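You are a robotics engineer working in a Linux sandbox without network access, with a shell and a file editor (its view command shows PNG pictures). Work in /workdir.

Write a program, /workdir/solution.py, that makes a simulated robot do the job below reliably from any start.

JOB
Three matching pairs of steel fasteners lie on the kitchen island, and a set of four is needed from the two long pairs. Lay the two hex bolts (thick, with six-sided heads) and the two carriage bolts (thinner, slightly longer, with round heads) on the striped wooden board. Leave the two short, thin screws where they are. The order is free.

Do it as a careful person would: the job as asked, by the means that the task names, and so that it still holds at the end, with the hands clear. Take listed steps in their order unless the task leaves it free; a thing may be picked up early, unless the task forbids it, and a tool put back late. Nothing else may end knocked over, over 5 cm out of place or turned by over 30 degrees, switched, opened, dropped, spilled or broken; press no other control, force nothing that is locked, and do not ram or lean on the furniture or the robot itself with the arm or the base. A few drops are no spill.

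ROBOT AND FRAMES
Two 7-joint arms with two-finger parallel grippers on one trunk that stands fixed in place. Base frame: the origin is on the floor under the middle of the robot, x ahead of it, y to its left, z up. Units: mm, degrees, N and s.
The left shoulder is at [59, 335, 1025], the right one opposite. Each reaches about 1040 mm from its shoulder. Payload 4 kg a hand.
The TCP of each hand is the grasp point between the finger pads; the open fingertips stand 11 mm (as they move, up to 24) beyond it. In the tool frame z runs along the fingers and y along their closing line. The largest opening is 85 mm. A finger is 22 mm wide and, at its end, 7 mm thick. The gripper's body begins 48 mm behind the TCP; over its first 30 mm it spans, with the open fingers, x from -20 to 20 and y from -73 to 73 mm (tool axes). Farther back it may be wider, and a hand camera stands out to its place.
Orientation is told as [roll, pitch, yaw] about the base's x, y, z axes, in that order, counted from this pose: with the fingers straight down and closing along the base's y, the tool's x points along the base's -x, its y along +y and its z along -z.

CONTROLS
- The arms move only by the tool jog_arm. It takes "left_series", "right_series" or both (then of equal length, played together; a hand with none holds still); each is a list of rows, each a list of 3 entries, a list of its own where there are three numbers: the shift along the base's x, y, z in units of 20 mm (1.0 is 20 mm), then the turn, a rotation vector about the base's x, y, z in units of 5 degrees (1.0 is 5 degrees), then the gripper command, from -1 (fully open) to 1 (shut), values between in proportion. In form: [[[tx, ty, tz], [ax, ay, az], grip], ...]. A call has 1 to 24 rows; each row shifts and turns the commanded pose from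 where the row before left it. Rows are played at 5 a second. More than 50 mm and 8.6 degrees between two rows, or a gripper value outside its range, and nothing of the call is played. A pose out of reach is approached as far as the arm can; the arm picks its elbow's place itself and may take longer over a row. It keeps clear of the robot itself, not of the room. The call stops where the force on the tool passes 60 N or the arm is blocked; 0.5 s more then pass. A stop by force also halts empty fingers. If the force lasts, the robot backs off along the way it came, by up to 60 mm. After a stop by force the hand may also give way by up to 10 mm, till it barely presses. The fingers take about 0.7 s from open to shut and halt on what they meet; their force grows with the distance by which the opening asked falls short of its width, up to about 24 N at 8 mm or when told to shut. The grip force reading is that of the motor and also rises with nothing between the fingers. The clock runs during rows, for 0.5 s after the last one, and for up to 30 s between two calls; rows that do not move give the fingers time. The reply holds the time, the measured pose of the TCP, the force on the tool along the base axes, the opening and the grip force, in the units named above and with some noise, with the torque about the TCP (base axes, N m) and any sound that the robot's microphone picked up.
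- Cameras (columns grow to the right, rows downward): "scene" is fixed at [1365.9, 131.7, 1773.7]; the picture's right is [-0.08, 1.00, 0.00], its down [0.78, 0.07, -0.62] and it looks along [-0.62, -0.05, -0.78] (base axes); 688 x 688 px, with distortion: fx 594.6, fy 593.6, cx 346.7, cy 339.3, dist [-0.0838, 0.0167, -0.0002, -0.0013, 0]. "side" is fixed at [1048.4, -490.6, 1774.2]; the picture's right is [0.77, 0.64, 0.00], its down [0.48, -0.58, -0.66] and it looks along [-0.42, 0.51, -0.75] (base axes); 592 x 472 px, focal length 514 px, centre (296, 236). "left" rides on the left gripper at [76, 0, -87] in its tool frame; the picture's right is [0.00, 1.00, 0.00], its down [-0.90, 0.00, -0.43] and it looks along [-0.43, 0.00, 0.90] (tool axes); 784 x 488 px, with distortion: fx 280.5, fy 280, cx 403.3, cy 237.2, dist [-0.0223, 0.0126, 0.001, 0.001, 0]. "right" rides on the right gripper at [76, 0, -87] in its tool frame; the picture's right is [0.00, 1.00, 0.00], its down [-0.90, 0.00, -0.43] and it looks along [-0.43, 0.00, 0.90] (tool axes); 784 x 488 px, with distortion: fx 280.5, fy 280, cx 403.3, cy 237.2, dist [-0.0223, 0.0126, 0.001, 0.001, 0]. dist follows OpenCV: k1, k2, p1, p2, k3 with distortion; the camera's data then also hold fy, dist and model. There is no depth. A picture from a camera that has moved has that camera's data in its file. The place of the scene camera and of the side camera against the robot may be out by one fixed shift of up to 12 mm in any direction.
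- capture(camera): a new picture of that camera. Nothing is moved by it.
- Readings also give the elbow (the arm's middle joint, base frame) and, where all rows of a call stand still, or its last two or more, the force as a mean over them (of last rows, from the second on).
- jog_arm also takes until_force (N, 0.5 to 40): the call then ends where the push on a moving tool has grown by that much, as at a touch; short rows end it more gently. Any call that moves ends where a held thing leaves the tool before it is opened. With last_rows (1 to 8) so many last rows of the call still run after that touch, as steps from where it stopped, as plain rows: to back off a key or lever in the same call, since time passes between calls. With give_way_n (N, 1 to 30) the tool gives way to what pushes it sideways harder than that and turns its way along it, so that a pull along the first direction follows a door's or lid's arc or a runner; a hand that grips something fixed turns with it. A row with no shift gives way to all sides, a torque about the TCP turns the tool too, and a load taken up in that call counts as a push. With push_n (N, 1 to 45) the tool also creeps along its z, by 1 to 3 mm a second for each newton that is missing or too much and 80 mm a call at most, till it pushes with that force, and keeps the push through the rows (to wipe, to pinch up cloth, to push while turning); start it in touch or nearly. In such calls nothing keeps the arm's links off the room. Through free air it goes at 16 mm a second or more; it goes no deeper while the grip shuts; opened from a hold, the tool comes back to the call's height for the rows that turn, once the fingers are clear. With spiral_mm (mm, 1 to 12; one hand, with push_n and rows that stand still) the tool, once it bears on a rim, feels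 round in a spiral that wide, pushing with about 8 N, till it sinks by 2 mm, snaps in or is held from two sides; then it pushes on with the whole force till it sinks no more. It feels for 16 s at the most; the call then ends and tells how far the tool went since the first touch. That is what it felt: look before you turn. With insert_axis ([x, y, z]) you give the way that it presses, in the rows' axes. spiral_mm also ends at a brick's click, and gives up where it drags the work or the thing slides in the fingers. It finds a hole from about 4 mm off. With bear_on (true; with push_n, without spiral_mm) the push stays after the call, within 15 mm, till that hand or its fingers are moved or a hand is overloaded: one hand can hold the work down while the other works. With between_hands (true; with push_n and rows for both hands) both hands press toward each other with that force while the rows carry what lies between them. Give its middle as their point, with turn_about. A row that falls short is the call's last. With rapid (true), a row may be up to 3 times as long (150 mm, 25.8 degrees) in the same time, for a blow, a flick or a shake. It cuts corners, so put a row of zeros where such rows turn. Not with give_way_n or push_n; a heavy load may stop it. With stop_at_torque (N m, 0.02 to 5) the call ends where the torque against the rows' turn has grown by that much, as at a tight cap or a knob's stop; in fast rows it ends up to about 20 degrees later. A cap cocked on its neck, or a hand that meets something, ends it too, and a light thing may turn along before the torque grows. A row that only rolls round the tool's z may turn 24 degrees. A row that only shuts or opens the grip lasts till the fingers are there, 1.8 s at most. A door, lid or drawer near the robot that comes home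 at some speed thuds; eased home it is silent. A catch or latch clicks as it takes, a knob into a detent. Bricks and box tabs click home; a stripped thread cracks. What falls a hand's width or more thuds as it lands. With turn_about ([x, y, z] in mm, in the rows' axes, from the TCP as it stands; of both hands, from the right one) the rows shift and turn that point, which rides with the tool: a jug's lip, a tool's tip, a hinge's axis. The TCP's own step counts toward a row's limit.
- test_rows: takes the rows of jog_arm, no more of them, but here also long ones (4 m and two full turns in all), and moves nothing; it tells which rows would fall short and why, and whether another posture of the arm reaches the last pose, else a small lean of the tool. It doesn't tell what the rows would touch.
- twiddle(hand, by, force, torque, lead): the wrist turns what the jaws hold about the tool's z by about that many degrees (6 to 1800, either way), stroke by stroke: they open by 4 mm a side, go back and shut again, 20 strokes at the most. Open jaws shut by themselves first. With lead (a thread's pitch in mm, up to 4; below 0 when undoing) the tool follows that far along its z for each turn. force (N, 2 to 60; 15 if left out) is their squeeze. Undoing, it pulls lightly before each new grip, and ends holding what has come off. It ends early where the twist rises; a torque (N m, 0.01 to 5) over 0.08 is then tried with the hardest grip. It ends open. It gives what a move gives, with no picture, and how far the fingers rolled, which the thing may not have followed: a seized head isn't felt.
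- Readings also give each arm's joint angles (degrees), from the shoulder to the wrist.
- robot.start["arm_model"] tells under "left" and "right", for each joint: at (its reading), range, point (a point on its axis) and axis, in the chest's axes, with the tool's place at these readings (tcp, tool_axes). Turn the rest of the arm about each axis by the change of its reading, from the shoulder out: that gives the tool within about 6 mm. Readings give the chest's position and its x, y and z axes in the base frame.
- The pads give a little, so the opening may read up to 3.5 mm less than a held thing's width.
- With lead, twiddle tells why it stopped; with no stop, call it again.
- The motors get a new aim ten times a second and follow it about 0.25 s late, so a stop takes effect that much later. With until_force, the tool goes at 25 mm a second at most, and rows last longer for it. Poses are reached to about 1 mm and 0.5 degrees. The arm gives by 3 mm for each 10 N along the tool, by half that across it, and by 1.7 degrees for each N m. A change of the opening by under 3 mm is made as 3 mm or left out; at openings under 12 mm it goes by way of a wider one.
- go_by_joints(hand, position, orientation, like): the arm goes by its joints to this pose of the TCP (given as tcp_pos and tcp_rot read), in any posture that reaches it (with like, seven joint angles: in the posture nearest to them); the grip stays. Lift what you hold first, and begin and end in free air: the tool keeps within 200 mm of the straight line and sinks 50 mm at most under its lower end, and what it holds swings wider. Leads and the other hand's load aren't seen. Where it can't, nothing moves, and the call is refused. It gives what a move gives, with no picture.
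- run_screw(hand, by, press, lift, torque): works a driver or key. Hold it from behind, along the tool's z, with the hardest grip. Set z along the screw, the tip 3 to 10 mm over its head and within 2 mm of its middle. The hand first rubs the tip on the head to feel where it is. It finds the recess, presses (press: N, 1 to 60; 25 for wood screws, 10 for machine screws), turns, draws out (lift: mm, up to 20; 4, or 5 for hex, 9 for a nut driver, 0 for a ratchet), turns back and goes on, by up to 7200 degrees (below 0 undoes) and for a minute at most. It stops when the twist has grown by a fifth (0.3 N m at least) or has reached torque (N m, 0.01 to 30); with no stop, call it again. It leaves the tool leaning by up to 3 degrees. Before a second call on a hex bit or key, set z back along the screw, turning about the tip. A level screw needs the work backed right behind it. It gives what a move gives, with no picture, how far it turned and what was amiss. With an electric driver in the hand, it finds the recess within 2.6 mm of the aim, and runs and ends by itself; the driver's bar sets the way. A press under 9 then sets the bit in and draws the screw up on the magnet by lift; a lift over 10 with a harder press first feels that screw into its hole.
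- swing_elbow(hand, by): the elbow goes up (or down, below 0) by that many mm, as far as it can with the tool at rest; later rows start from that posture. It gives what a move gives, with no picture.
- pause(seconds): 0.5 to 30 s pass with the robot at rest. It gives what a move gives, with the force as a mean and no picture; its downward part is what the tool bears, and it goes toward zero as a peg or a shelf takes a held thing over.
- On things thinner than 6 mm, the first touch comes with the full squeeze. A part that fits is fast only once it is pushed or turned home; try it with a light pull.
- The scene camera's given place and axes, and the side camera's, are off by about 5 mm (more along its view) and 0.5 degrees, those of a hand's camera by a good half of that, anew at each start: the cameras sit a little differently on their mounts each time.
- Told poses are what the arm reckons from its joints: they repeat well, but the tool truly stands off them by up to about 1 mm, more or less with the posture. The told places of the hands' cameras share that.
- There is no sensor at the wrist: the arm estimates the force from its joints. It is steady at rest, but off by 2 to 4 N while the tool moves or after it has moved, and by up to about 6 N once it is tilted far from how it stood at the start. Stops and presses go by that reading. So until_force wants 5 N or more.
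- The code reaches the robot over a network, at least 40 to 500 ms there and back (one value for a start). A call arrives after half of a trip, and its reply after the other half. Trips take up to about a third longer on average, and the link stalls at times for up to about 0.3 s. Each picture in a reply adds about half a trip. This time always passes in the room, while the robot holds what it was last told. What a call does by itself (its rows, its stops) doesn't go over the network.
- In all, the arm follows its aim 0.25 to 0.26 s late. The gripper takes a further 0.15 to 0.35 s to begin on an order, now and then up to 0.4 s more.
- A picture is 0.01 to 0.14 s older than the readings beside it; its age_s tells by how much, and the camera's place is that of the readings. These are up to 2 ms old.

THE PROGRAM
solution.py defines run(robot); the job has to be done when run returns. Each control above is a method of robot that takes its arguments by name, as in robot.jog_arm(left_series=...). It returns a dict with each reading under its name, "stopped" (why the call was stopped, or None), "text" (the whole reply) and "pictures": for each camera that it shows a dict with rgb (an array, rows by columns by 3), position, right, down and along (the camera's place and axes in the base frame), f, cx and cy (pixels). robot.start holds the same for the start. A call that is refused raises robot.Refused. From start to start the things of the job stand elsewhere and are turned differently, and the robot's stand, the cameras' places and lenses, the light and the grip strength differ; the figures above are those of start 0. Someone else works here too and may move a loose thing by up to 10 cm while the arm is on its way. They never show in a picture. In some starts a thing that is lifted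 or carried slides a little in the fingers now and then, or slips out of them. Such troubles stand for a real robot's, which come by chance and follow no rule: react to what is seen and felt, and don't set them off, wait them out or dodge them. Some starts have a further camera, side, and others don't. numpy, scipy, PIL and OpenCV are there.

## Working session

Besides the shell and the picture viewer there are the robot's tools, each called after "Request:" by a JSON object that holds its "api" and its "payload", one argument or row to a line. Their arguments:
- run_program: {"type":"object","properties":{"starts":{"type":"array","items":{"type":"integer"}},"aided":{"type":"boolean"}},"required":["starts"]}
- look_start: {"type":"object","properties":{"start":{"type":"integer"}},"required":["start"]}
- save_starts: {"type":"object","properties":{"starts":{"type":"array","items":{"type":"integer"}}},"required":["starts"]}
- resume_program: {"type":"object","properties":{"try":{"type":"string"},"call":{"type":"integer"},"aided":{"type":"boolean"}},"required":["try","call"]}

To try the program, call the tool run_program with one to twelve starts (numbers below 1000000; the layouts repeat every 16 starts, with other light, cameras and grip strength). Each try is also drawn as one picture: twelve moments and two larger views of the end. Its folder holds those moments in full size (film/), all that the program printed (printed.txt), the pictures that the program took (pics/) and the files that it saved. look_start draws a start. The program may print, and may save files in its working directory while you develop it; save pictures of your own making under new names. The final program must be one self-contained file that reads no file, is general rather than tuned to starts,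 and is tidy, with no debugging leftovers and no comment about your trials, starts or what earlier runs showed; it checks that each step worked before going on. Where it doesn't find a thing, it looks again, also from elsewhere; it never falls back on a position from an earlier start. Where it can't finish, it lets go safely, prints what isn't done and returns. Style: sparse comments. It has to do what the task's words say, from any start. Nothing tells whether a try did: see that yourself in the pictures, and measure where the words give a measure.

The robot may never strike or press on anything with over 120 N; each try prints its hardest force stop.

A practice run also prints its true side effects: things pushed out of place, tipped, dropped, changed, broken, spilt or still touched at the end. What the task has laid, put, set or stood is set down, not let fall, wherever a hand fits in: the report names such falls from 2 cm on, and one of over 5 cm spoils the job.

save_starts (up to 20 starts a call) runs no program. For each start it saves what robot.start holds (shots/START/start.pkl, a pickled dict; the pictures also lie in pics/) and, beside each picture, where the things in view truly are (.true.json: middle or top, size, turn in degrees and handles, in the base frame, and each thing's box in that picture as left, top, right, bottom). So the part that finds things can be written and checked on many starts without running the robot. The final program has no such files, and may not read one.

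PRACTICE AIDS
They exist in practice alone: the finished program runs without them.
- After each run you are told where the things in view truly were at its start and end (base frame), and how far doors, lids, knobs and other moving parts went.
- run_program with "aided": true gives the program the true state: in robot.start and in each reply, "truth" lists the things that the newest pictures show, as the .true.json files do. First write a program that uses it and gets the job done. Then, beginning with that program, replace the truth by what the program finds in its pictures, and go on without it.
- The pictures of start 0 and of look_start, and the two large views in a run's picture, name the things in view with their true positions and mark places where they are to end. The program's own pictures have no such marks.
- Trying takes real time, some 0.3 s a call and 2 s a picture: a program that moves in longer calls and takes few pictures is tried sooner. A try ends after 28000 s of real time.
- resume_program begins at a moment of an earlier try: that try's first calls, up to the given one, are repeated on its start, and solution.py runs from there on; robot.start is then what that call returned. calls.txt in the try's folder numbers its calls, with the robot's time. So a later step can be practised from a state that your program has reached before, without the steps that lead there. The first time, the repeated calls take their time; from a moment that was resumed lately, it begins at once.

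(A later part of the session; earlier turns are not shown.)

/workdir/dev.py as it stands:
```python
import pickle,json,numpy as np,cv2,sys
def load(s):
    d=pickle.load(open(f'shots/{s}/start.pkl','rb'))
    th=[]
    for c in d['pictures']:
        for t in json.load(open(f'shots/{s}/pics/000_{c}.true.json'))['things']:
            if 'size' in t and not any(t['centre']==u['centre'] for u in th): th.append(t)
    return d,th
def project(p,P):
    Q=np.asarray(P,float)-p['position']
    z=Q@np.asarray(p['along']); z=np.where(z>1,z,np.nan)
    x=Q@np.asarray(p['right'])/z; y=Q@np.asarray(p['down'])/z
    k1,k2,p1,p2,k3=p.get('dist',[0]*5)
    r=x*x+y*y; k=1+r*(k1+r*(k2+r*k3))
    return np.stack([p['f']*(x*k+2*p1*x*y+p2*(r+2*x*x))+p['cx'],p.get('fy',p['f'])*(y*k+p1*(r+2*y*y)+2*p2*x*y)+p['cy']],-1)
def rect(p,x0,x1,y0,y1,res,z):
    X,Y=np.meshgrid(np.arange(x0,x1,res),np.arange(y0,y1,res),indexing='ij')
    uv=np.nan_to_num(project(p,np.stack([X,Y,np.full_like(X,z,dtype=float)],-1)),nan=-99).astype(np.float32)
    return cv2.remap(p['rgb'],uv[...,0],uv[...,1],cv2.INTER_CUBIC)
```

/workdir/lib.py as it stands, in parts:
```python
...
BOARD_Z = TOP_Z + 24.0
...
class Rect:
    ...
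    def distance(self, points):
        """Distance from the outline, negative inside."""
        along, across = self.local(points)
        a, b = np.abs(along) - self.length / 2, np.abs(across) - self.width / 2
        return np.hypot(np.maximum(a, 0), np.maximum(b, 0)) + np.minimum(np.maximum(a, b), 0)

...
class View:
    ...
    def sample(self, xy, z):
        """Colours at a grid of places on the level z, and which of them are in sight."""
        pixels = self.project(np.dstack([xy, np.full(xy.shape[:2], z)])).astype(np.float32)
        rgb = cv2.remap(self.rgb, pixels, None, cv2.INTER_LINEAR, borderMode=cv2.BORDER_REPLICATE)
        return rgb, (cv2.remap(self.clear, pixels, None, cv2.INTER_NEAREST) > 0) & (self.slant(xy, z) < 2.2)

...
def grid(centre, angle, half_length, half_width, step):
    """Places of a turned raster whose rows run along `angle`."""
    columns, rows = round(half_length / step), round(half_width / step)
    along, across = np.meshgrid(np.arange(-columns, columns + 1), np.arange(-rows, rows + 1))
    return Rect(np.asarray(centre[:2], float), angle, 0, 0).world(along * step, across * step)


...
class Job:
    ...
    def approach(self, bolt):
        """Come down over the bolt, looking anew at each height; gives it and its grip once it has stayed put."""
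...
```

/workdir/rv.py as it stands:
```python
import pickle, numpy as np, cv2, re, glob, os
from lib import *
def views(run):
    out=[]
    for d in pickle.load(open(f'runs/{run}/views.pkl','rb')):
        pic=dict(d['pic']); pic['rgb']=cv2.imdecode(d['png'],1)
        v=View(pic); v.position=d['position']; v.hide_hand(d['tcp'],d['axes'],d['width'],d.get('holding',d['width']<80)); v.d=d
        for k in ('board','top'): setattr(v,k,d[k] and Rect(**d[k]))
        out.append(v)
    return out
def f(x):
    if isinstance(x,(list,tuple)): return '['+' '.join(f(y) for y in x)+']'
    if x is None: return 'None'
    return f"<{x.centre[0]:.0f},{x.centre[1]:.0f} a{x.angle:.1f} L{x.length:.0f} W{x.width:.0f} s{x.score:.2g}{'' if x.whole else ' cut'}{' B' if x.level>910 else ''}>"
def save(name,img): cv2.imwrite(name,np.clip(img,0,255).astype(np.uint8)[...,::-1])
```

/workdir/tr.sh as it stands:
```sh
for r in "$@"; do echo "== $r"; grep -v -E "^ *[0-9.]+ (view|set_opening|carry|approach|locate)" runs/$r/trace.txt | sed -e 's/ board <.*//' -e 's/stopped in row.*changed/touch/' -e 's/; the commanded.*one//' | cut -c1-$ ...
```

Request:
{"api": "run_program", "payload": {
  "starts": [4,9,3,11],
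  "aided": true
}}

```text
start 4: the program ran to its end; ended at 363 s after 209 calls; force stops 0; side effects: none; picture: runs/012_start4/film.png
truly, at the start (base frame, mm): hex bolt middle [689.0, -408.0, 909.0], turned -125.0 degrees; striped board middle [803.0, -40.0, 912.0], turned 13.0 degrees; hex bolt middle [831.0, -379.0, 909.0], turned 93.0 degrees; carriage bolt middle [542.0, 459.0, 907.0], turned 81.0 degrees; carriage bolt middle [866.0, 395.0, 907.0], turned 78.0 degrees; machine screw middle [601.0, -117.0, 905.0], turned 40.0 degrees; machine screw middle [600.0, 33.0, 905.0], turned 0.0 degrees
truly, at the end (base frame, mm): hex bolt middle [777.0, -56.0, 933.0], turned 112.0 degrees; striped board middle [804.0, -40.0, 912.0], turned 13.0 degrees; hex bolt middle [799.0, -140.0, 931.0], turned -165.0 degrees; carriage bolt middle [857.0, -72.0, 931.0], turned 151.0 degrees; carriage bolt middle [788.0, 30.0, 931.0], turned 68.0 degrees; machine screw middle [601.0, -117.0, 905.0], turned 40.0 degrees
truly, parts that move: island left drawer slides from 0 (shut) to 280 (open) mm: 0 at the start, 0 to 0 on the way, 0 at the end; island right drawer slides from 0 (shut) to 280 (open) mm: 0 at the start, 0 to 0 on the way, 0 at the end
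Done: the four long bolts lie on the board.

start 9: the program ran to its end; ended at 371 s after 213 calls; force stops 0; side effects: none; picture: runs/012_start9/film.png
truly, at the start (base frame, mm): hex bolt middle [648.0, -390.0, 909.0], turned -173.0 degrees; striped board middle [778.0, 0.0, 912.0], turned 2.0 degrees; hex bolt middle [638.0, -253.0, 909.0], turned -74.0 degrees; carriage bolt middle [601.0, 403.0, 907.0], turned 13.0 degrees; carriage bolt middle [727.0, 318.0, 907.0], turned 161.0 degrees; machine screw middle [568.0, -2.0, 905.0], turned 0.0 degrees
truly, at the end (base frame, mm): hex bolt middle [763.0, 73.0, 933.0], turned -61.0 degrees; striped board middle [778.0, 0.0, 912.0], turned 2.0 degrees; hex bolt middle [754.0, -26.0, 933.0], turned -158.0 degrees; carriage bolt middle [748.0, -116.0, 931.0], turned -123.0 degrees; carriage bolt middle [818.0, 33.0, 931.0], turned 158.0 degrees; machine screw middle [569.0, -152.0, 905.0], turned 40.0 degrees
truly, parts that move: island right drawer slides from 0 (shut) to 280 (open) mm: 0 at the start, 0 to 0 on the way, 0 at the end; island left drawer slides from 0 (shut) to 280 (open) mm: 0 at the start, 0 to 0 on the way, 0 at the end
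Done: the four long bolts lie on the board.

start 3: the program ran to its end; ended at 473 s after 242 calls; force stops 0; side effects: none; picture: runs/012_start3/film.png
truly, at the start (base frame, mm): hex bolt middle [833.0, -370.0, 909.0], turned 124.0 degrees; striped board middle [859.0, 7.0, 912.0], turned 175.0 degrees; hex bolt middle [791.0, -451.0, 909.0], turned -79.0 degrees; carriage bolt middle [615.0, 252.0, 907.0], turned -145.0 degrees; carriage bolt middle [790.0, 364.0, 907.0], turned 141.0 degrees; machine screw middle [601.0, -138.0, 905.0], turned 40.0 degrees; machine screw middle [600.0, 12.0, 905.0], turned 0.0 degrees
truly, at the end (base frame, mm): hex bolt middle [825.0, -74.0, 933.0], turned 109.0 degrees; striped board middle [859.0, 7.0, 912.0], turned 175.0 degrees; hex bolt middle [887.0, 4.0, 933.0], turned -68.0 degrees; carriage bolt middle [819.0, 24.0, 931.0], turned 159.0 degrees; carriage bolt middle [798.0, 111.0, 931.0], turned 74.0 degrees; machine screw middle [601.0, -138.0, 905.0], turned 40.0 degrees
truly, parts that move: island right drawer slides from 0 (shut) to 280 (open) mm: 0 at the start, 0 to 0 on the way, 0 at the end; island left drawer slides from 0 (shut) to 280 (open) mm: 0 at the start, 0 to 0 on the way, 0 at the end
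Done: the four long bolts lie on the board.

start 11: the program ran to its end; ended at 717 s after 329 calls; force stops 0; side effects: none; picture: runs/012_start11/film.png
truly, at the start (base frame, mm): hex bolt middle [586.0, -353.0, 909.0], turned -120.0 degrees; striped board middle [831.0, 31.0, 912.0], turned 3.0 degrees; hex bolt middle [721.0, -394.0, 909.0], turned 172.0 degrees; carriage bolt middle [645.0, 373.0, 907.0], turned 128.0 degrees; carriage bolt middle [782.0, 398.0, 907.0], turned 135.0 degrees; machine screw middle [601.0, -104.0, 905.0], turned 40.0 degrees; machine screw middle [600.0, 46.0, 905.0], turned 0.0 degrees
truly, at the end (base frame, mm): hex bolt middle [794.0, -54.0, 933.0], turned -69.0 degrees; striped board middle [831.0, 31.0, 912.0], turned 3.0 degrees; hex bolt middle [873.0, 19.0, 933.0], turned 115.0 degrees; carriage bolt middle [801.0, 58.0, 931.0], turned 159.0 degrees; carriage bolt middle [771.0, 142.0, 931.0], turned 75.0 degrees
truly, parts that move: island right drawer slides from 0 (shut) to 280 (open) mm: 0 at the start, 0 to 0 on the way, 0 at the end; island left drawer slides from 0 (shut) to 280 (open) mm: 0 at the start, 0 to 0 on the way, 0 at the end
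Done: the four long bolts lie on the board.
```

```bash
cd /workdir && cat > dr.sh <<'E'
for r in "$@"; do echo "== $r"; grep -E "DROP|stroke| pick |feel_down \[92[5-9]|feel_down \[93|STOP|view [0-9]+ .*d[0-9]|approach.*None" runs/$r/trace.txt | python3 -c "
import sys,re
last=None
for l in sys.stdin:
    l=l.strip()
    if ' view ' in l:
        t=' '.join(re.findall(r'[hc]\([^)]* d[0-9][^)]*\)|[hc]\([^)]* d-[0-9]\.[^)]*\)',l))
        if t==last: continue
        last=t; l=l.split()[0]+'    truth '+t
    print(l[:170])
"; done
E
sh dr.sh 012_start4 012_start9 012_start3 012_start11
```

```text
== 012_start4
54.1 pick [<686,-408 a-34 L63 W14 s1.5> G(r across turn0 t15 sl0 o38)] -> True
58.5 DROP 8 0 [ 717. -265.]
62.9    truth h(719,-270,909 a-73 t0 d17.5)
79.4 pick [<719,-270 a-73 L60 W11 s1.3> G(r across turn172 t15 sl-13 o38)] -> True
95.7 approach [<832,-380 a4 L69 W15 s0.72>] -> [None None]
114.2 pick [<758,-322 a16 L61 W11 s1.3> G(r across turn0 t15 sl0 o38)] -> True
117.8 DROP 12 10 [ 765. -253.]
121.0    truth h(769,-267,907 a-90 t90 d23.5)
121.0 approach [<768,-265 a0 L61 W10 s0.8>] -> [<768,-265 a0 L61 W10 s0.8> None]
121.0 stroke ('right', 'P([ 763.9 -273.   927.6] h25 t30)', array([ 0., -8.]))
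130.1 feel_down [927.6] -> True z 936.1 F [-0.1, -0.3, 1.3]
136.0    truth h(769,-264,907 a89 t90 d20.6)
136.0 approach [<768,-262 a-0 L60 W11 s0.79>] -> [<768,-262 a-0 L60 W11 s0.79> None]
136.0 stroke ('right', 'P([ 764.  -273.   927.6] h24 t30)', array([-0.1, -6. ]))
146.2 feel_down [927.6] -> True z 933.0 F [-0.2, -0.7, 3.5]
152.0    truth h(769,-261,907 a88 t90 d17.7)
152.0 approach [<769,-258 a-2 L61 W11 s0.72>] -> [<769,-258 a-2 L61 W11 s0.72> None]
152.0 stroke None
155.7 approach [<768,-258 a-2 L61 W11 s0.78>] -> [<768,-258 a-2 L61 W11 s0.78> None]
155.7 stroke None
159.3 approach [<769,-258 a-2 L61 W11 s0.71>] -> [<769,-258 a-2 L61 W11 s0.71> None]
159.3 stroke None
162.9 approach [<769,-258 a-2 L61 W11 s0.7>] -> [<769,-258 a-2 L61 W11 s0.7> None]
162.9 stroke None
189.0 pick [<865,395 a-12 L67 W8 s1.4> G(l across turn0 t25 sl0 o38)] -> True
220.1 pick [<537,460 a-8 L73 W9 s1.2> G(l across turn0 t35 sl0 o38)] -> True
226.3 DROP 18 0 [672. 146.]
229.5    truth h(769,-261,907 a88 t90 d17.7) c(671,146,907 a12 t0 d20.9)
248.8 pick [<670,145 a14 L66 W9 s0.63> G(l END turn270 t0 sl0 o85.0)] -> True
252.4    truth h(769,-261,907 a88 t90 d17.7)
256.1 feel_down [932.8] -> True z 945.4 F [2.5, 3.6, 2.3]
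258.4 feel_down [934.8 12] -> True z 945.2 F [1.4, 4.0, 9.6]
282.0 approach [<769,-258 a-2 L61 W11 s0.76>] -> [<769,-258 a-2 L61 W11 s0.76> None]
282.0 stroke ('right', 'P([ 765.9 -253.3  927.6] h24 t20)', array([ -0.7, -28. ]))
292.6 feel_down [927.6] -> True z 942.7 F [-0.7, -0.4, 3.0]
301.1    truth h(772,-281,907 a-89 t90 d37.6)
316.2 pick [<771,-279 a1 L61 W11 s1.3> G(r across turn0 t15 sl0 o21)] -> True
321.4 DROP 3 60 [ 773. -242.]
324.6    truth h(776,-244,929 a-16 t89 d2.5)
327.5 approach [<779,-226 a67 L25 W9 s0 cut B>] -> [None None]
345.7 pick [<769,-260 a73 L36 W12 s0.87 cut> G(r across turn0 t20 sl-13 o21)] -> True
== 012_start9
50.6 pick [<636,-253 a16 L64 W11 s1.3> G(r across turn0 t15 sl0 o38)] -> True
54.1 DROP 8 0 [ 663. -199.]
57.1    truth h(671,-202,909 a-13 t0 d8.1)
73.1 pick [<671,-205 a-9 L60 W8 s0.52> G(r END turn90 t0 sl0 o85.0)] -> True
79.4 feel_down [936.7] -> True z 945.8 F [0.1, -0.6, 0.8]
102.9 pick [<649,-387 a-82 L65 W13 s1.5> G(r across turn0 t10 sl0 o38)] -> True
108.7 DROP 12 10 [ 708. -202.]
111.2    truth h(712,-202,909 a8 t0 d9.6)
111.2 approach [<713,-199 a10 L60 W15 s0.97>] -> [<713,-199 a10 L60 W15 s0.97> None]
111.2 stroke ('right', 'P([ 712.7 -196.6  927.7] h280 t25)', array([  3.3, -19.7]))
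121.6 feel_down [927.7] -> True z 939.0 F [1.1, -2.0, 0.6]
130.2    truth h(716,-221,909 a13 t0 d28.7)
144.8 pick [<715,-221 a14 L63 W11 s1.4> G(r across turn0 t25 sl0 o21)] -> True
178.9 pick [<727,316 a70 L64 W10 s1.2> G(l across turn0 t30 sl0 o38)] -> True
184.0 DROP 18 0 [758. 210.]
187.0    truth c(755,209,907 a2 t0 d19.7)
205.2 pick [<756,212 a0 L66 W11 s0.97> G(l END turn270 t60 sl0 o85.0)] -> True
212.4 feel_down [937.8] -> True z 948.6 F [1.4, -1.0, 0.4]
214.2 feel_down [939.8 12] -> True z 948.4 F [0.2, -0.7, 8.6]
236.7 pick [<602,403 a-78 L65 W9 s1.1> G(l across turn0 t5 sl0 o38)] -> True
243.4 DROP 3 60 [689. 192.]
247.5    truth c(683,201,922 a50 t28 d14.2)
265.9 pick [<689,208 a47 L41 W10 s0.84 cut> G(l across turn204 t5 sl-13 o38)] -> False
273.4    truth c(680,202,922 a58 t28 d15.3)
288.9 pick [<688,212 a60 L40 W10 s0.64 cut> G(l across turn8 t5 sl13 o38)] -> False
295.9    truth c(679,202,922 a61 t28 d15.3)
311.5 pick [<686,212 a60 L38 W10 s1.1 cut> G(l across turn180 t15 sl-13 o38)] -> False
319.3    truth c(679,202,922 a60 t28 d15.3)
339.1 pick [<684,211 a58 L44 W10 s0.69 cut> G(l across turn204 t25 sl-7 o38)] -> True
356.1 approach [<603,470 a0 L64 W12 s1.1 cut>] -> [None None]
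361.6 approach [<774,470 a0 L56 W13 s0.91 cut>] -> [None None]
== 012_start3
57.3 pick [<615,252 a-54 L67 W9 s1.4> G(l across turn0 t25 sl0 o38)] -> True
63.0 DROP 8 0 [736. 124.]
67.7    truth c(734,120,907 a85 t0 d9.4)
67.7 approach [<733,119 a84 L66 W9 s0.96>] -> [<733,119 a84 L66 W9 s0.96> None]
67.7 stroke ('right', 'P([723.1 119.7 926.1] h354 t45)', array([-19.9,   2.1]))
82.0 feel_down [926.1] -> True z 937.9 F [-3.5, 0.9, 3.6]
97.4    truth c(735,120,907 a85 t0 d8.4)
97.4 approach [<734,119 a84 L66 W9 s0.96>] -> [<734,119 a84 L66 W9 s0.96> None]
97.4 stroke ('right', 'P([723.1 120.2 926.1] h354 t45)', array([-17.9,   1.7]))
112.7 feel_down [926.1] -> True z 937.2 F [-0.7, 0.9, 2.4]
126.2    truth c(736,120,907 a85 t0 d7.4)
126.2 approach [<735,119 a84 L66 W8 s0.95>] -> [<735,119 a84 L66 W8 s0.95> None]
126.2 stroke ('left', 'P([730.  119.4 926.1] h354 t5)', array([-15.9,   1.5]))
136.0 feel_down [926.1] -> True z 932.9 F [-0.7, 1.3, -0.8]
144.8    truth c(724,122,907 a85 t0 d19.5)
163.0 pick [<725,121 a87 L66 W12 s0.65> G(l END turn270 t5 sl0 o85.0)] -> True
170.2 feel_down [935.9] -> True z 944.9 F [0.7, 0.1, -0.4]
196.6 pick [<788,363 a50 L65 W9 s1.3> G(l across turn0 t25 sl0 o38)] -> True
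201.9 DROP 12 10 [818. 214.]
205.1    truth c(814,215,907 a6 t0 d13.3)
205.1 approach [<812,215 a6 L68 W8 s0.58>] -> [<812,215 a6 L68 W8 s0.58> None]
205.1 stroke ('left', 'P([805.8 216.6 927.3] h-19 t35)', array([-2.1, 19.9]))
214.9 feel_down [927.3] -> True z 935.1 F [3.0, -0.3, -0.2]
223.8    truth c(821,231,907 a5 t0 d29.8)
239.3 pick [<820,230 a4 L66 W9 s1.6> G(l across turn0 t25 sl13 o21)] -> False
246.0    truth c(822,231,907 a4 t0 d29.9)
261.5 pick [<820,230 a4 L66 W8 s1.6> G(l across turn0 t25 sl13 o21)] -> False
285.8 pick [<821,230 a4 L66 W9 s1.5> G(l across turn-16 t15 sl-13 o28)] -> True
301.8 approach [<979,168 a-83 L44 W15 s0 cut B>] -> [None None]
330.4 pick [<831,-371 a34 L55 W11 s1.3> G(r across turn0 t25 sl0 o38)] -> True
335.7 DROP 18 0 [ 825. -198.]
339.0    truth h(818,-199,909 a-4 t0 d18.8)
339.0 approach [<820,-199 a-4 L61 W11 s1.1>] -> [<820,-199 a-4 L61 W11 s1.1> None]
339.0 stroke ('right', 'P([ 812.1 -195.   926.1] h22 t45)', array([ -1.7, -27.9]))
348.5 feel_down [926.1] -> True z 936.8 F [0.0, -0.4, 2.4]
358.2    truth h(829,-228,909 a0 t0 d46.7)
375.8 pick [<828,-227 a-0 L60 W11 s1.7> G(r across turn0 t25 sl0 o38)] -> True
407.1 pick [<792,-450 a10 L61 W10 s1.1> G(r across turn0 t40 sl0 o38)] -> True
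414.2 DROP 3 60 [ 843. -184.]
418.0    truth h(850,-199,909 a4 t0 d16.0)
418.0 approach [<852,-198 a4 L60 W10 s0.66>] -> [<852,-198 a4 L60 W10 s0.66> None]
418.0 stroke ('right', 'P([ 843.9 -198.3  926.1] h28 t45)', array([  1.7, -27.9]))
426.8 feel_down [926.1] -> True z 937.1 F [0.1, 1.0, 3.1]
436.5    truth h(860,-220,909 a6 t0 d36.0)
453.5 pick [<861,-219 a6 L61 W9 s1.1> G(r across turn0 t40 sl0 o21)] -> True
== 012_start11
56.5 pick [<644,371 a38 L63 W9 s1.6> G(l across turn0 t20 sl0 o38)] -> True
61.2 DROP 8 0 [717. 225.]
63.9    truth c(712,225,907 a3 t0 d10.0)
63.9 approach [<710,224 a2 L66 W8 s0.68>] -> [<710,224 a2 L66 W8 s0.68> None]
63.9 stroke ('left', 'P([710.2 227.4 925.3] h92 t0)', array([-0.7, 16. ]))
75.0 feel_down [925.3] -> True z 933.6 F [0.0, -0.5, 0.8]
83.7    truth c(713,240,907 a3 t0 d24.9)
102.2 pick [<713,238 a4 L67 W13 s0.77> G(l END turn270 t0 sl0 o85.0)] -> True
108.9 feel_down [935.0] -> True z 944.6 F [2.5, 1.2, 0.7]
130.4 pick [<781,396 a46 L64 W9 s1.5> G(l across turn0 t15 sl0 o38)] -> True
135.1 DROP 12 10 [781. 231.]
138.1    truth c(775,231,907 a13 t0 d12.7)
138.1 approach [<773,230 a13 L66 W8 s0.67 cut>] -> [<773,230 a13 L66 W8 s0.67 cut> None]
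138.1 stroke ('left', 'P([770.9 240.7 925.2] h283 t50)', array([-4.5, 19.5]))
149.4 feel_down [925.2] -> True z 933.5 F [1.0, 0.2, 2.7]
158.9    truth c(770,245,907 a15 t0 d26.9)
175.7 pick [<769,244 a16 L66 W9 s1.4> G(l END turn265 t25 sl0 o85.0)] -> False
183.4    truth c(740,227,907 a13 t0 d10.5)
183.4 approach [<738,227 a12 L68 W8 s0.66 cut>] -> [<738,227 a12 L68 W8 s0.66 cut> None]
183.4 stroke ('left', 'P([735.9 238.1 926.1] h282 t45)', array([-3.2, 15.7]))
194.0 feel_down [926.1] -> True z 935.2 F [0.6, 0.6, 0.8]
202.8 approach [<738,226 a12 L67 W8 s0.64 cut>] -> [<738,226 a12 L67 W8 s0.64 cut> None]
202.8 stroke ('left', 'P([735.2 238.  926.1] h282 t45)', array([-2.9, 13.7]))
213.3 feel_down [926.1] -> True z 935.9 F [1.3, 0.6, 2.2]
221.2    truth c(740,226,907 a13 t0 d9.5)
244.7 pick [<585,-353 a-30 L62 W14 s1.7> G(r across turn0 t20 sl0 o38)] -> True
274.8 pick [<722,-394 a82 L60 W10 s1.2> G(r across turn0 t35 sl0 o38)] -> True
280.4 DROP 18 0 [ 792. -178.]
283.1    truth h(785,-175,909 a5 t0 d13.3) c(740,226,907 a13 t0 d9.5)
283.1 approach [<787,-175 a6 L61 W11 s0.87>] -> [<787,-175 a6 L61 W11 s0.87> None]
283.1 stroke ('right', 'P([ 779.  -177.7  926.1] h30 t45)', array([  2.3, -23.9]))
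291.9 feel_down [926.1] -> True z 936.9 F [0.7, -1.5, 2.1]
300.3    truth h(794,-190,909 a5 t0 d28.8) c(740,226,907 a13 t0 d9.5)
316.9 pick [<795,-190 a4 L60 W10 s1.1> G(r across turn16 t35 sl-13 o28)] -> True
320.2    truth c(740,226,907 a13 t0 d9.5)
345.7 approach [<745,227 a13 L55 W7 s0.72 cut>] -> [<745,227 a13 L55 W7 s0.72 cut> None]
345.7 stroke ('left', 'P([742.2 238.4 926.1] h283 t45)', array([-3.6, 15.6]))
360.7 feel_down [926.1] -> True z 935.7 F [0.7, 2.2, 2.0]
370.2    truth c(740,226,907 a12 t0 d9.5)
370.2 approach [<742,226 a12 L60 W7 s0.7 cut>] -> [<742,226 a12 L60 W7 s0.7 cut> None]
370.2 stroke ('left', 'P([739.  238.2 926.1] h282 t45)', array([-2.9, 13.7]))
386.2 feel_down [926.1] -> True z 935.6 F [2.1, 2.4, 0.6]
395.8 approach [<740,226 a12 L64 W7 s0.71 cut>] -> [<740,226 a12 L64 W7 s0.71 cut> None]
395.8 stroke ('left', 'P([737.7 238.3 926.1] h282 t45)', array([-2.9, 13.7]))
411.4 feel_down [926.1] -> True z 934.6 F [1.9, 1.0, 1.0]
421.1 approach [<746,227 a12 L52 W7 s0.77 cut>] -> [<746,227 a12 L52 W7 s0.77 cut> None]
421.1 stroke ('left', 'P([743.6 238.4 926.1] h282 t45)', array([-3.2, 15.7]))
436.8 feel_down [926.1] -> True z 934.7 F [1.5, 1.4, 1.6]
446.4    truth c(741,225,907 a11 t0 d8.4)
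446.4 approach [<743,226 a11 L59 W8 s0.75 cut>] -> [<743,226 a11 L59 W8 s0.75 cut> None]
446.4 stroke ('left', 'P([741.  238.2 926.1] h281 t45)', array([-2.7, 13.7]))
462.4 feel_down [926.1] -> True z 935.2 F [1.3, 0.6, -0.1]
472.2 approach [<740,225 a10 L64 W7 s0.67 cut>] -> [<740,225 a10 L64 W7 s0.67 cut> None]
472.2 stroke ('left', 'P([737.7 238.4 926.1] h280 t45)', array([-2.2, 11.8]))
487.6 feel_down [926.1] -> True z 934.9 F [0.9, 2.5, 1.5]
510.2 approach [<748,226 a10 L48 W8 s0.78 cut>] -> [<748,226 a10 L48 W8 s0.78 cut> None]
510.2 stroke ('left', 'P([745.5 239.3 925.2] h280 t50)', array([-2.8, 15.8]))
523.9 feel_down [925.2] -> True z 933.0 F [0.3, 1.1, 1.8]
532.4    truth c(741,224,907 a9 t0 d7.4)
532.4 approach [<743,225 a8 L56 W7 s0.7 cut>] -> [<743,225 a8 L56 W7 s0.7 cut> None]
532.4 stroke ('left', 'P([741.7 237.8 926.1] h278 t45)', array([-1.9, 13.9]))
546.8 feel_down [926.1] -> True z 935.2 F [1.8, 1.2, 1.0]
554.0 approach [<738,223 a8 L69 W7 s0.62 cut>] -> [<738,223 a8 L69 W7 s0.62 cut> None]
554.0 stroke ('left', 'P([735.8 238.1 926.1] h278 t45)', array([-1.3,  9.9]))
568.5 feel_down [926.1] -> True z 934.4 F [0.4, 2.3, 0.7]
575.5 approach [<738,224 a8 L70 W7 s0.67 cut>] -> [<738,224 a8 L70 W7 s0.67 cut> None]
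575.5 stroke ('left', 'P([736.8 231.3 926.1] h278 t5)', array([-1.3,  9.9]))
591.4 feel_down [926.1] -> True z 932.9 F [-0.4, -0.7, 2.0]
599.3    truth c(741,230,907 a8 t0 d13.4)
599.3 approach [<740,229 a8 L66 W8 s0.69>] -> [<740,229 a8 L66 W8 s0.69> None]
599.3 stroke ('left', 'P([738.3 238.2 926.1] h278 t45)', array([-2.8, 19.8]))
614.9 feel_down [926.1] -> True z 934.7 F [0.3, 1.0, 2.0]
623.9    truth c(739,264,907 a-26 t0 d47.5)
640.5 pick [<738,264 a-26 L66 W9 s1.5> G(l across turn0 t15 sl0 o38)] -> True
646.7 DROP 3 60 [753. 221.]
651.8    truth c(744,234,907 a20 t0 d17.3)
651.8 approach [<742,234 a19 L65 W7 s0.7>] -> [<742,234 a19 L65 W7 s0.7> None]
651.8 stroke ('left', 'P([740.1 239.  926.1] h289 t45)', array([-9.1, 26.5]))
666.8 feel_down [926.1] -> True z 933.8 F [1.4, 0.7, 0.9]
676.0    truth c(738,249,907 a29 t0 d32.6)
697.6 pick [<738,249 a28 L64 W9 s1.4> G(l across turn0 t15 sl13 o21)] -> True
```

```bash
cd /workdir && W=250 sh tr.sh 012_start4 | sed -n '/ 117.8/,/ 163/p' | head -24; W=250 sh tr.sh 012_start4 | grep -E "^ *(2[78][0-9]|9[0-9])\.";  grep -n -E "^ *(23[89]|24[0-6])\." runs/012_start3/trace.txt | cut -c1-200
```

```text
 117.8 DROP 12 10 [ 765. -253.]
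 121.0 look [r [ 765. -253.] 200] -> [<768,-265 a0 L61 W10 s0.8> <780,-52 a28 L70 W13 s0 B>]
 121.0 plan [<768,-265 a0 L61 W10 s0.8>] -> None 
 121.0 stroke ('right', 'P([ 763.9 -273.   927.6] h25 t30)', array([ 0., -8.]))
 130.1 feel_down [927.6] -> True z 936.1 F [-0.1, -0.3, 1.3]
 131.9 LAG [ 4.4  2.4 -7.9] [-9.1, 43.9, -14.1, 72.7, -5.2, 37.1, 30.0]
 132.9 LAG [ 4.2  2.3 -8.4] [-9.1, 43.9, -14.1, 72.8, -5.2, 37.0, 30.1]
 132.9 draw_clear [<768,-265 a0 L61 W10 s0.8>] -> None 
 136.0 look [r [ 768. -265.] 200] -> [<768,-262 a-0 L60 W11 s0.79> <780,-52 a28 L69 W13 s0 B>]
 136.0 plan [<768,-262 a-0 L60 W11 s0.79>] -> None 
 136.0 stroke ('right', 'P([ 764.  -273.   927.6] h24 t30)', array([-0.1, -6. ]))
 146.2 feel_down [927.6] -> True z 933.0 F [-0.2, -0.7, 3.5]
 147.8 LAG [ 4.4  1.9 -6.4] [-8.4, 43.8, -13.4, 72.9, -5.5, 36.7, 28.7]
 148.8 LAG [ 4.2  2.1 -6.7] [-8.4, 43.8, -13.4, 73.0, -5.5, 36.6, 28.7]
 148.8 draw_clear [<768,-262 a-0 L60 W11 s0.79>] -> None 
 152.0 look [r [ 768. -262.] 200] -> [<769,-258 a-2 L61 W11 s0.72> <781,-52 a28 L70 W13 s0 B>]
 152.0 plan [<769,-258 a-2 L61 W11 s0.72>] -> None 
 152.0 stroke None
 152.0 draw_clear [<769,-258 a-2 L61 W11 s0.72>] -> None 
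 155.7 look [r [ 769. -258.] 200] -> [<768,-258 a-2 L61 W11 s0.78> <780,-52 a28 L69 W13 s0 B>]
 155.7 plan [<768,-258 a-2 L61 W11 s0.78>] -> None 
 155.7 stroke None
 155.7 draw_clear [<768,-258 a-2 L61 W11 s0.78>] -> None 
 159.3 look [r [ 768. -258.] 200] -> [<769,-258 a-2 L61 W11 s0.71> <781,-52 a28 L69 W13 s0 B>]
  90.3 look [r [777. -57.] 200] -> [<778,-56 a23 L61 W11 s0 B>]
  90.3 plan [<832,-380 a4 L69 W15 s0.72>] -> G(r across turn0 t20 sl0 o38) 
  93.8 look [r [ 832. -380.]] -> [<830,-379 a4 L61 W11 s1.4>]
  95.7 look [r [ 830. -379.]] -> []
  99.3 look [r [ 832. -380.] 200] -> [<758,-322 a17 L60 W11 s0.99>]
  99.3 plan [<758,-322 a17 L60 W11 s0.99>] -> G(r across turn0 t15 sl0 o38) 
 275.1 look [l [599.  35.] 200] -> [<603,-116 a-51 L45 W8 s0.87> <601,33 a-88 L40 W7 s0.62>]
 282.0 look [r [ 771. -265.] 200] -> [<599,-115 a-50 L39 W6 s0.87> <769,-258 a-2 L61 W11 s0.76>]
 282.0 plan [<769,-258 a-2 L61 W11 s0.76>] -> None 
 282.0 stroke ('right', 'P([ 765.9 -253.3  927.6] h24 t20)', array([ -0.7, -28. ]))
102: 239.3 set_opening [0.0] -> None w 14.4 z 928.2 F [0.6, 0.3, -0.6]
103: 239.3 pick [<820,230 a4 L66 W9 s1.6> G(l across turn0 t25 sl13 o21)] -> False 
104: 241.2 feel_down [910.0] -> True z 928.2 F [0.4, 0.1, 0.1]
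105: 242.7 set_opening [30.0] -> None w 30.1 z 928.1 F [0.8, 0.2, -0.8]
106: 246.0 view 19 c(822,231,907 a4 t0 d29.9) l [ 740.  241. 1039.] [5.9, 36.2, -2.9, 61.8, 2.1, 57.8, -0.7]
107: 246.0 look [l [819. 230.] 200] -> [<820,231 a4 L67 W8 s0.67> <818,21 a68 L68 W11 s0 B>] board <859,8 a86 L380 W250 s0.79>
108: 246.0 plan [<820,231 a4 L67 W8 s0.67>] -> G(l across turn0 t25 sl13 o21) 
```

```bash
cd /workdir && grep -E " look | survey" runs/012_start4/trace.txt | head -20 | cut -c1-250;  grep -E "^ *(7[0-9]|8[0-9])\." runs/012_start4/trace.txt | cut -c1-200
```

```text
  26.2 survey [[v v v v]] -> None <738,-34 a90 L1100 W480 s2.6> leads <600,-114 a-56 L36 W11 s0.28>0.68 <537,464 a-11 L70 W10 s0.6 cut>1.20 <684,-411 a-31 L61 W14 s0.57>1.20 <867,398 a-14 L61 W10 s0.55>1.20 <599,37 a88 L43 W8 s0.41>0.86 <831,-375 a4 
  36.4 look [r [ 831. -375.] 200] -> [<694,-412 a-33 L46 W12 s0.89 cut> <831,-378 a2 L61 W10 s0.76>] board <805,-50 a102 L380 W250 s0.41>
  39.2 look [r [ 684. -411.] 200] -> [<688,-409 a-34 L60 W13 s0.75>] board <805,-50 a102 L380 W250 s0.41>
  41.9 look [r [ 688. -409.]] -> [<687,-407 a-34 L62 W11 s1.6> <832,-380 a4 L69 W15 s0.72>] board <805,-50 a102 L380 W250 s0.41>
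  43.7 look [r [ 687. -407.]] -> [<686,-408 a-34 L63 W14 s1.5>] board <805,-50 a102 L380 W250 s0.41>
  62.9 look [r [ 716. -264.] 200] -> [<599,-115 a-50 L39 W7 s0.94> <717,-267 a-74 L66 W14 s0.8> <830,-378 a0 L58 W12 s0.75 cut> <776,-243 a13 L109 W8 s0 cut B>] board <805,-50 a102 L380 W250 s0.41>
  67.6 look [r [ 717. -267.]] -> [<719,-270 a-73 L60 W11 s1.3> <840,-228 a13 L203 W9 s0 cut B>] board <805,-50 a102 L380 W250 s0.41>
  69.6 look [r [ 719. -270.]] -> [<719,-270 a-73 L60 W11 s1.3> <804,-236 a13 L170 W9 s0 cut B>] board <805,-50 a102 L380 W250 s0.41>
  82.5 look [r [778. -56.] 30] -> [] board <803,-38 a103 L380 W250 s0.42>
  90.3 look [r [777. -57.] 200] -> [<778,-56 a23 L61 W11 s0 B>] board <803,-38 a102 L380 W250 s0.8>
  93.8 look [r [ 832. -380.]] -> [<830,-379 a4 L61 W11 s1.4>] board <803,-38 a102 L380 W250 s0.8>
  95.7 look [r [ 830. -379.]] -> [] board <803,-38 a102 L380 W250 s0.8>
  99.3 look [r [ 832. -380.] 200] -> [<758,-322 a17 L60 W11 s0.99>] board <803,-38 a102 L380 W250 s0.8>
 102.0 look [r [ 758. -322.]] -> [<758,-322 a16 L61 W11 s1.3>] board <803,-38 a102 L380 W250 s0.8>
 104.0 look [r [ 758. -322.]] -> [<758,-322 a16 L61 W11 s1.3>] board <803,-38 a102 L380 W250 s0.8>
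 121.0 look [r [ 765. -253.] 200] -> [<768,-265 a0 L61 W10 s0.8> <780,-52 a28 L70 W13 s0 B>] board <803,-38 a102 L380 W250 s0.8>
 136.0 look [r [ 768. -265.] 200] -> [<768,-262 a-0 L60 W11 s0.79> <780,-52 a28 L69 W13 s0 B>] board <803,-38 a102 L380 W250 s0.8>
 152.0 look [r [ 768. -262.] 200] -> [<769,-258 a-2 L61 W11 s0.72> <781,-52 a28 L70 W13 s0 B>] board <803,-38 a102 L380 W250 s0.8>
 155.7 look [r [ 769. -258.] 200] -> [<768,-258 a-2 L61 W11 s0.78> <780,-52 a28 L69 W13 s0 B>] board <803,-38 a102 L380 W250 s0.8>
 159.3 look [r [ 768. -258.] 200] -> [<769,-258 a-2 L61 W11 s0.71> <781,-52 a28 L69 W13 s0 B>] board <803,-38 a102 L380 W250 s0.8>
  75.2 feel_down [919.5] -> True z 924.8 F [-1.4, 0.2, 2.4]
  77.6 set_opening [0.0] -> None w 10.1 z 927.8 F [-2.1, 0.9, 1.4]
  79.4 pick [<719,-270 a-73 L60 W11 s1.3> G(r across turn172 t15 sl-13 o38)] -> True 
  82.5 carry [G(r across turn172 t15 sl-13 o38) P([762.7 -61.5 951.5] h21 t15)] -> True 
  82.5 view 8  r [761. -62. 965.] [20.1, 58.4, -3.1, 28.2, 2.7, 78.6, -0.2]
  82.5 look [r [778. -56.] 30] -> [] board <803,-38 a103 L380 W250 s0.42>
  86.0 feel_down [944.5] -> True z 951.7 F [0.6, 1.5, 4.4]
  86.0 lay [G(r across turn172 t15 sl-13 o38)] -> True 
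  87.4 set_opening [30.0] -> None w 30.0 z 951.7 F [0.5, 1.4, 3.5]
```

```bash
cd /workdir && cat > t9.py <<'E'
from rv import *
vs=views('012_start4'); v=vs[0]
b=vs[1].board; print(f(b), v.position)
xy=grid(np.array([803.,-40]),103,260,170,1.0); rgb,seen=v.sample(xy,BOARD_Z); img=rgb*np.where(seen,1,0.5)[...,None]
img[np.abs(b.distance(xy))<0.7]=(0,255,0)
save('o.png',np.vstack([np.pad(img,((0,0),(0,784-img.shape[1]),(0,0))),v.rgb]))
E
python3 t9.py; cat t_board.py
```

```text
<803,-38 a103.0 L380 W250 s0.85> [ 714.47670401  -68.54255234 1234.31694919]
from dev import load
from lib import *
import time,sys,pickle
def fixedview(d,c):
    v=View(d['pictures'][c])
    for h,y in (('left',335),('right',-335)):
        p=np.array(d[h+'_tcp_pos']); v.hide_limbs([np.array([59,y,1025.]),np.array(d[h+'_elbow']),p+[0,0,309.5],p+[0,0,30]])
    return v
if __name__=='__main__':
  res={}
  for s in range(32):
    d,th=load(s); b=[t for t in th if t['name'][0]=='s'][0]; o=f'{s:2d}'
    for c in ('scene','side'):
        v=fixedview(d,c); t=time.time()
        B=find_board(v,(500,0),950); t1=time.time()
        T=find_top([v],B); res[s,c]=(B,T)
        o+=f" | {B.score:.2f} {np.linalg.norm(B.centre-b['centre'][:2]):.0f} top {T.score:.2f} {np.round(T.centre)} {T.angle}"
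    print(o)
  print(round(t1-t,1), round(time.time()-t1,1)); pickle.dump(res,open('bt.pkl','wb'))
```

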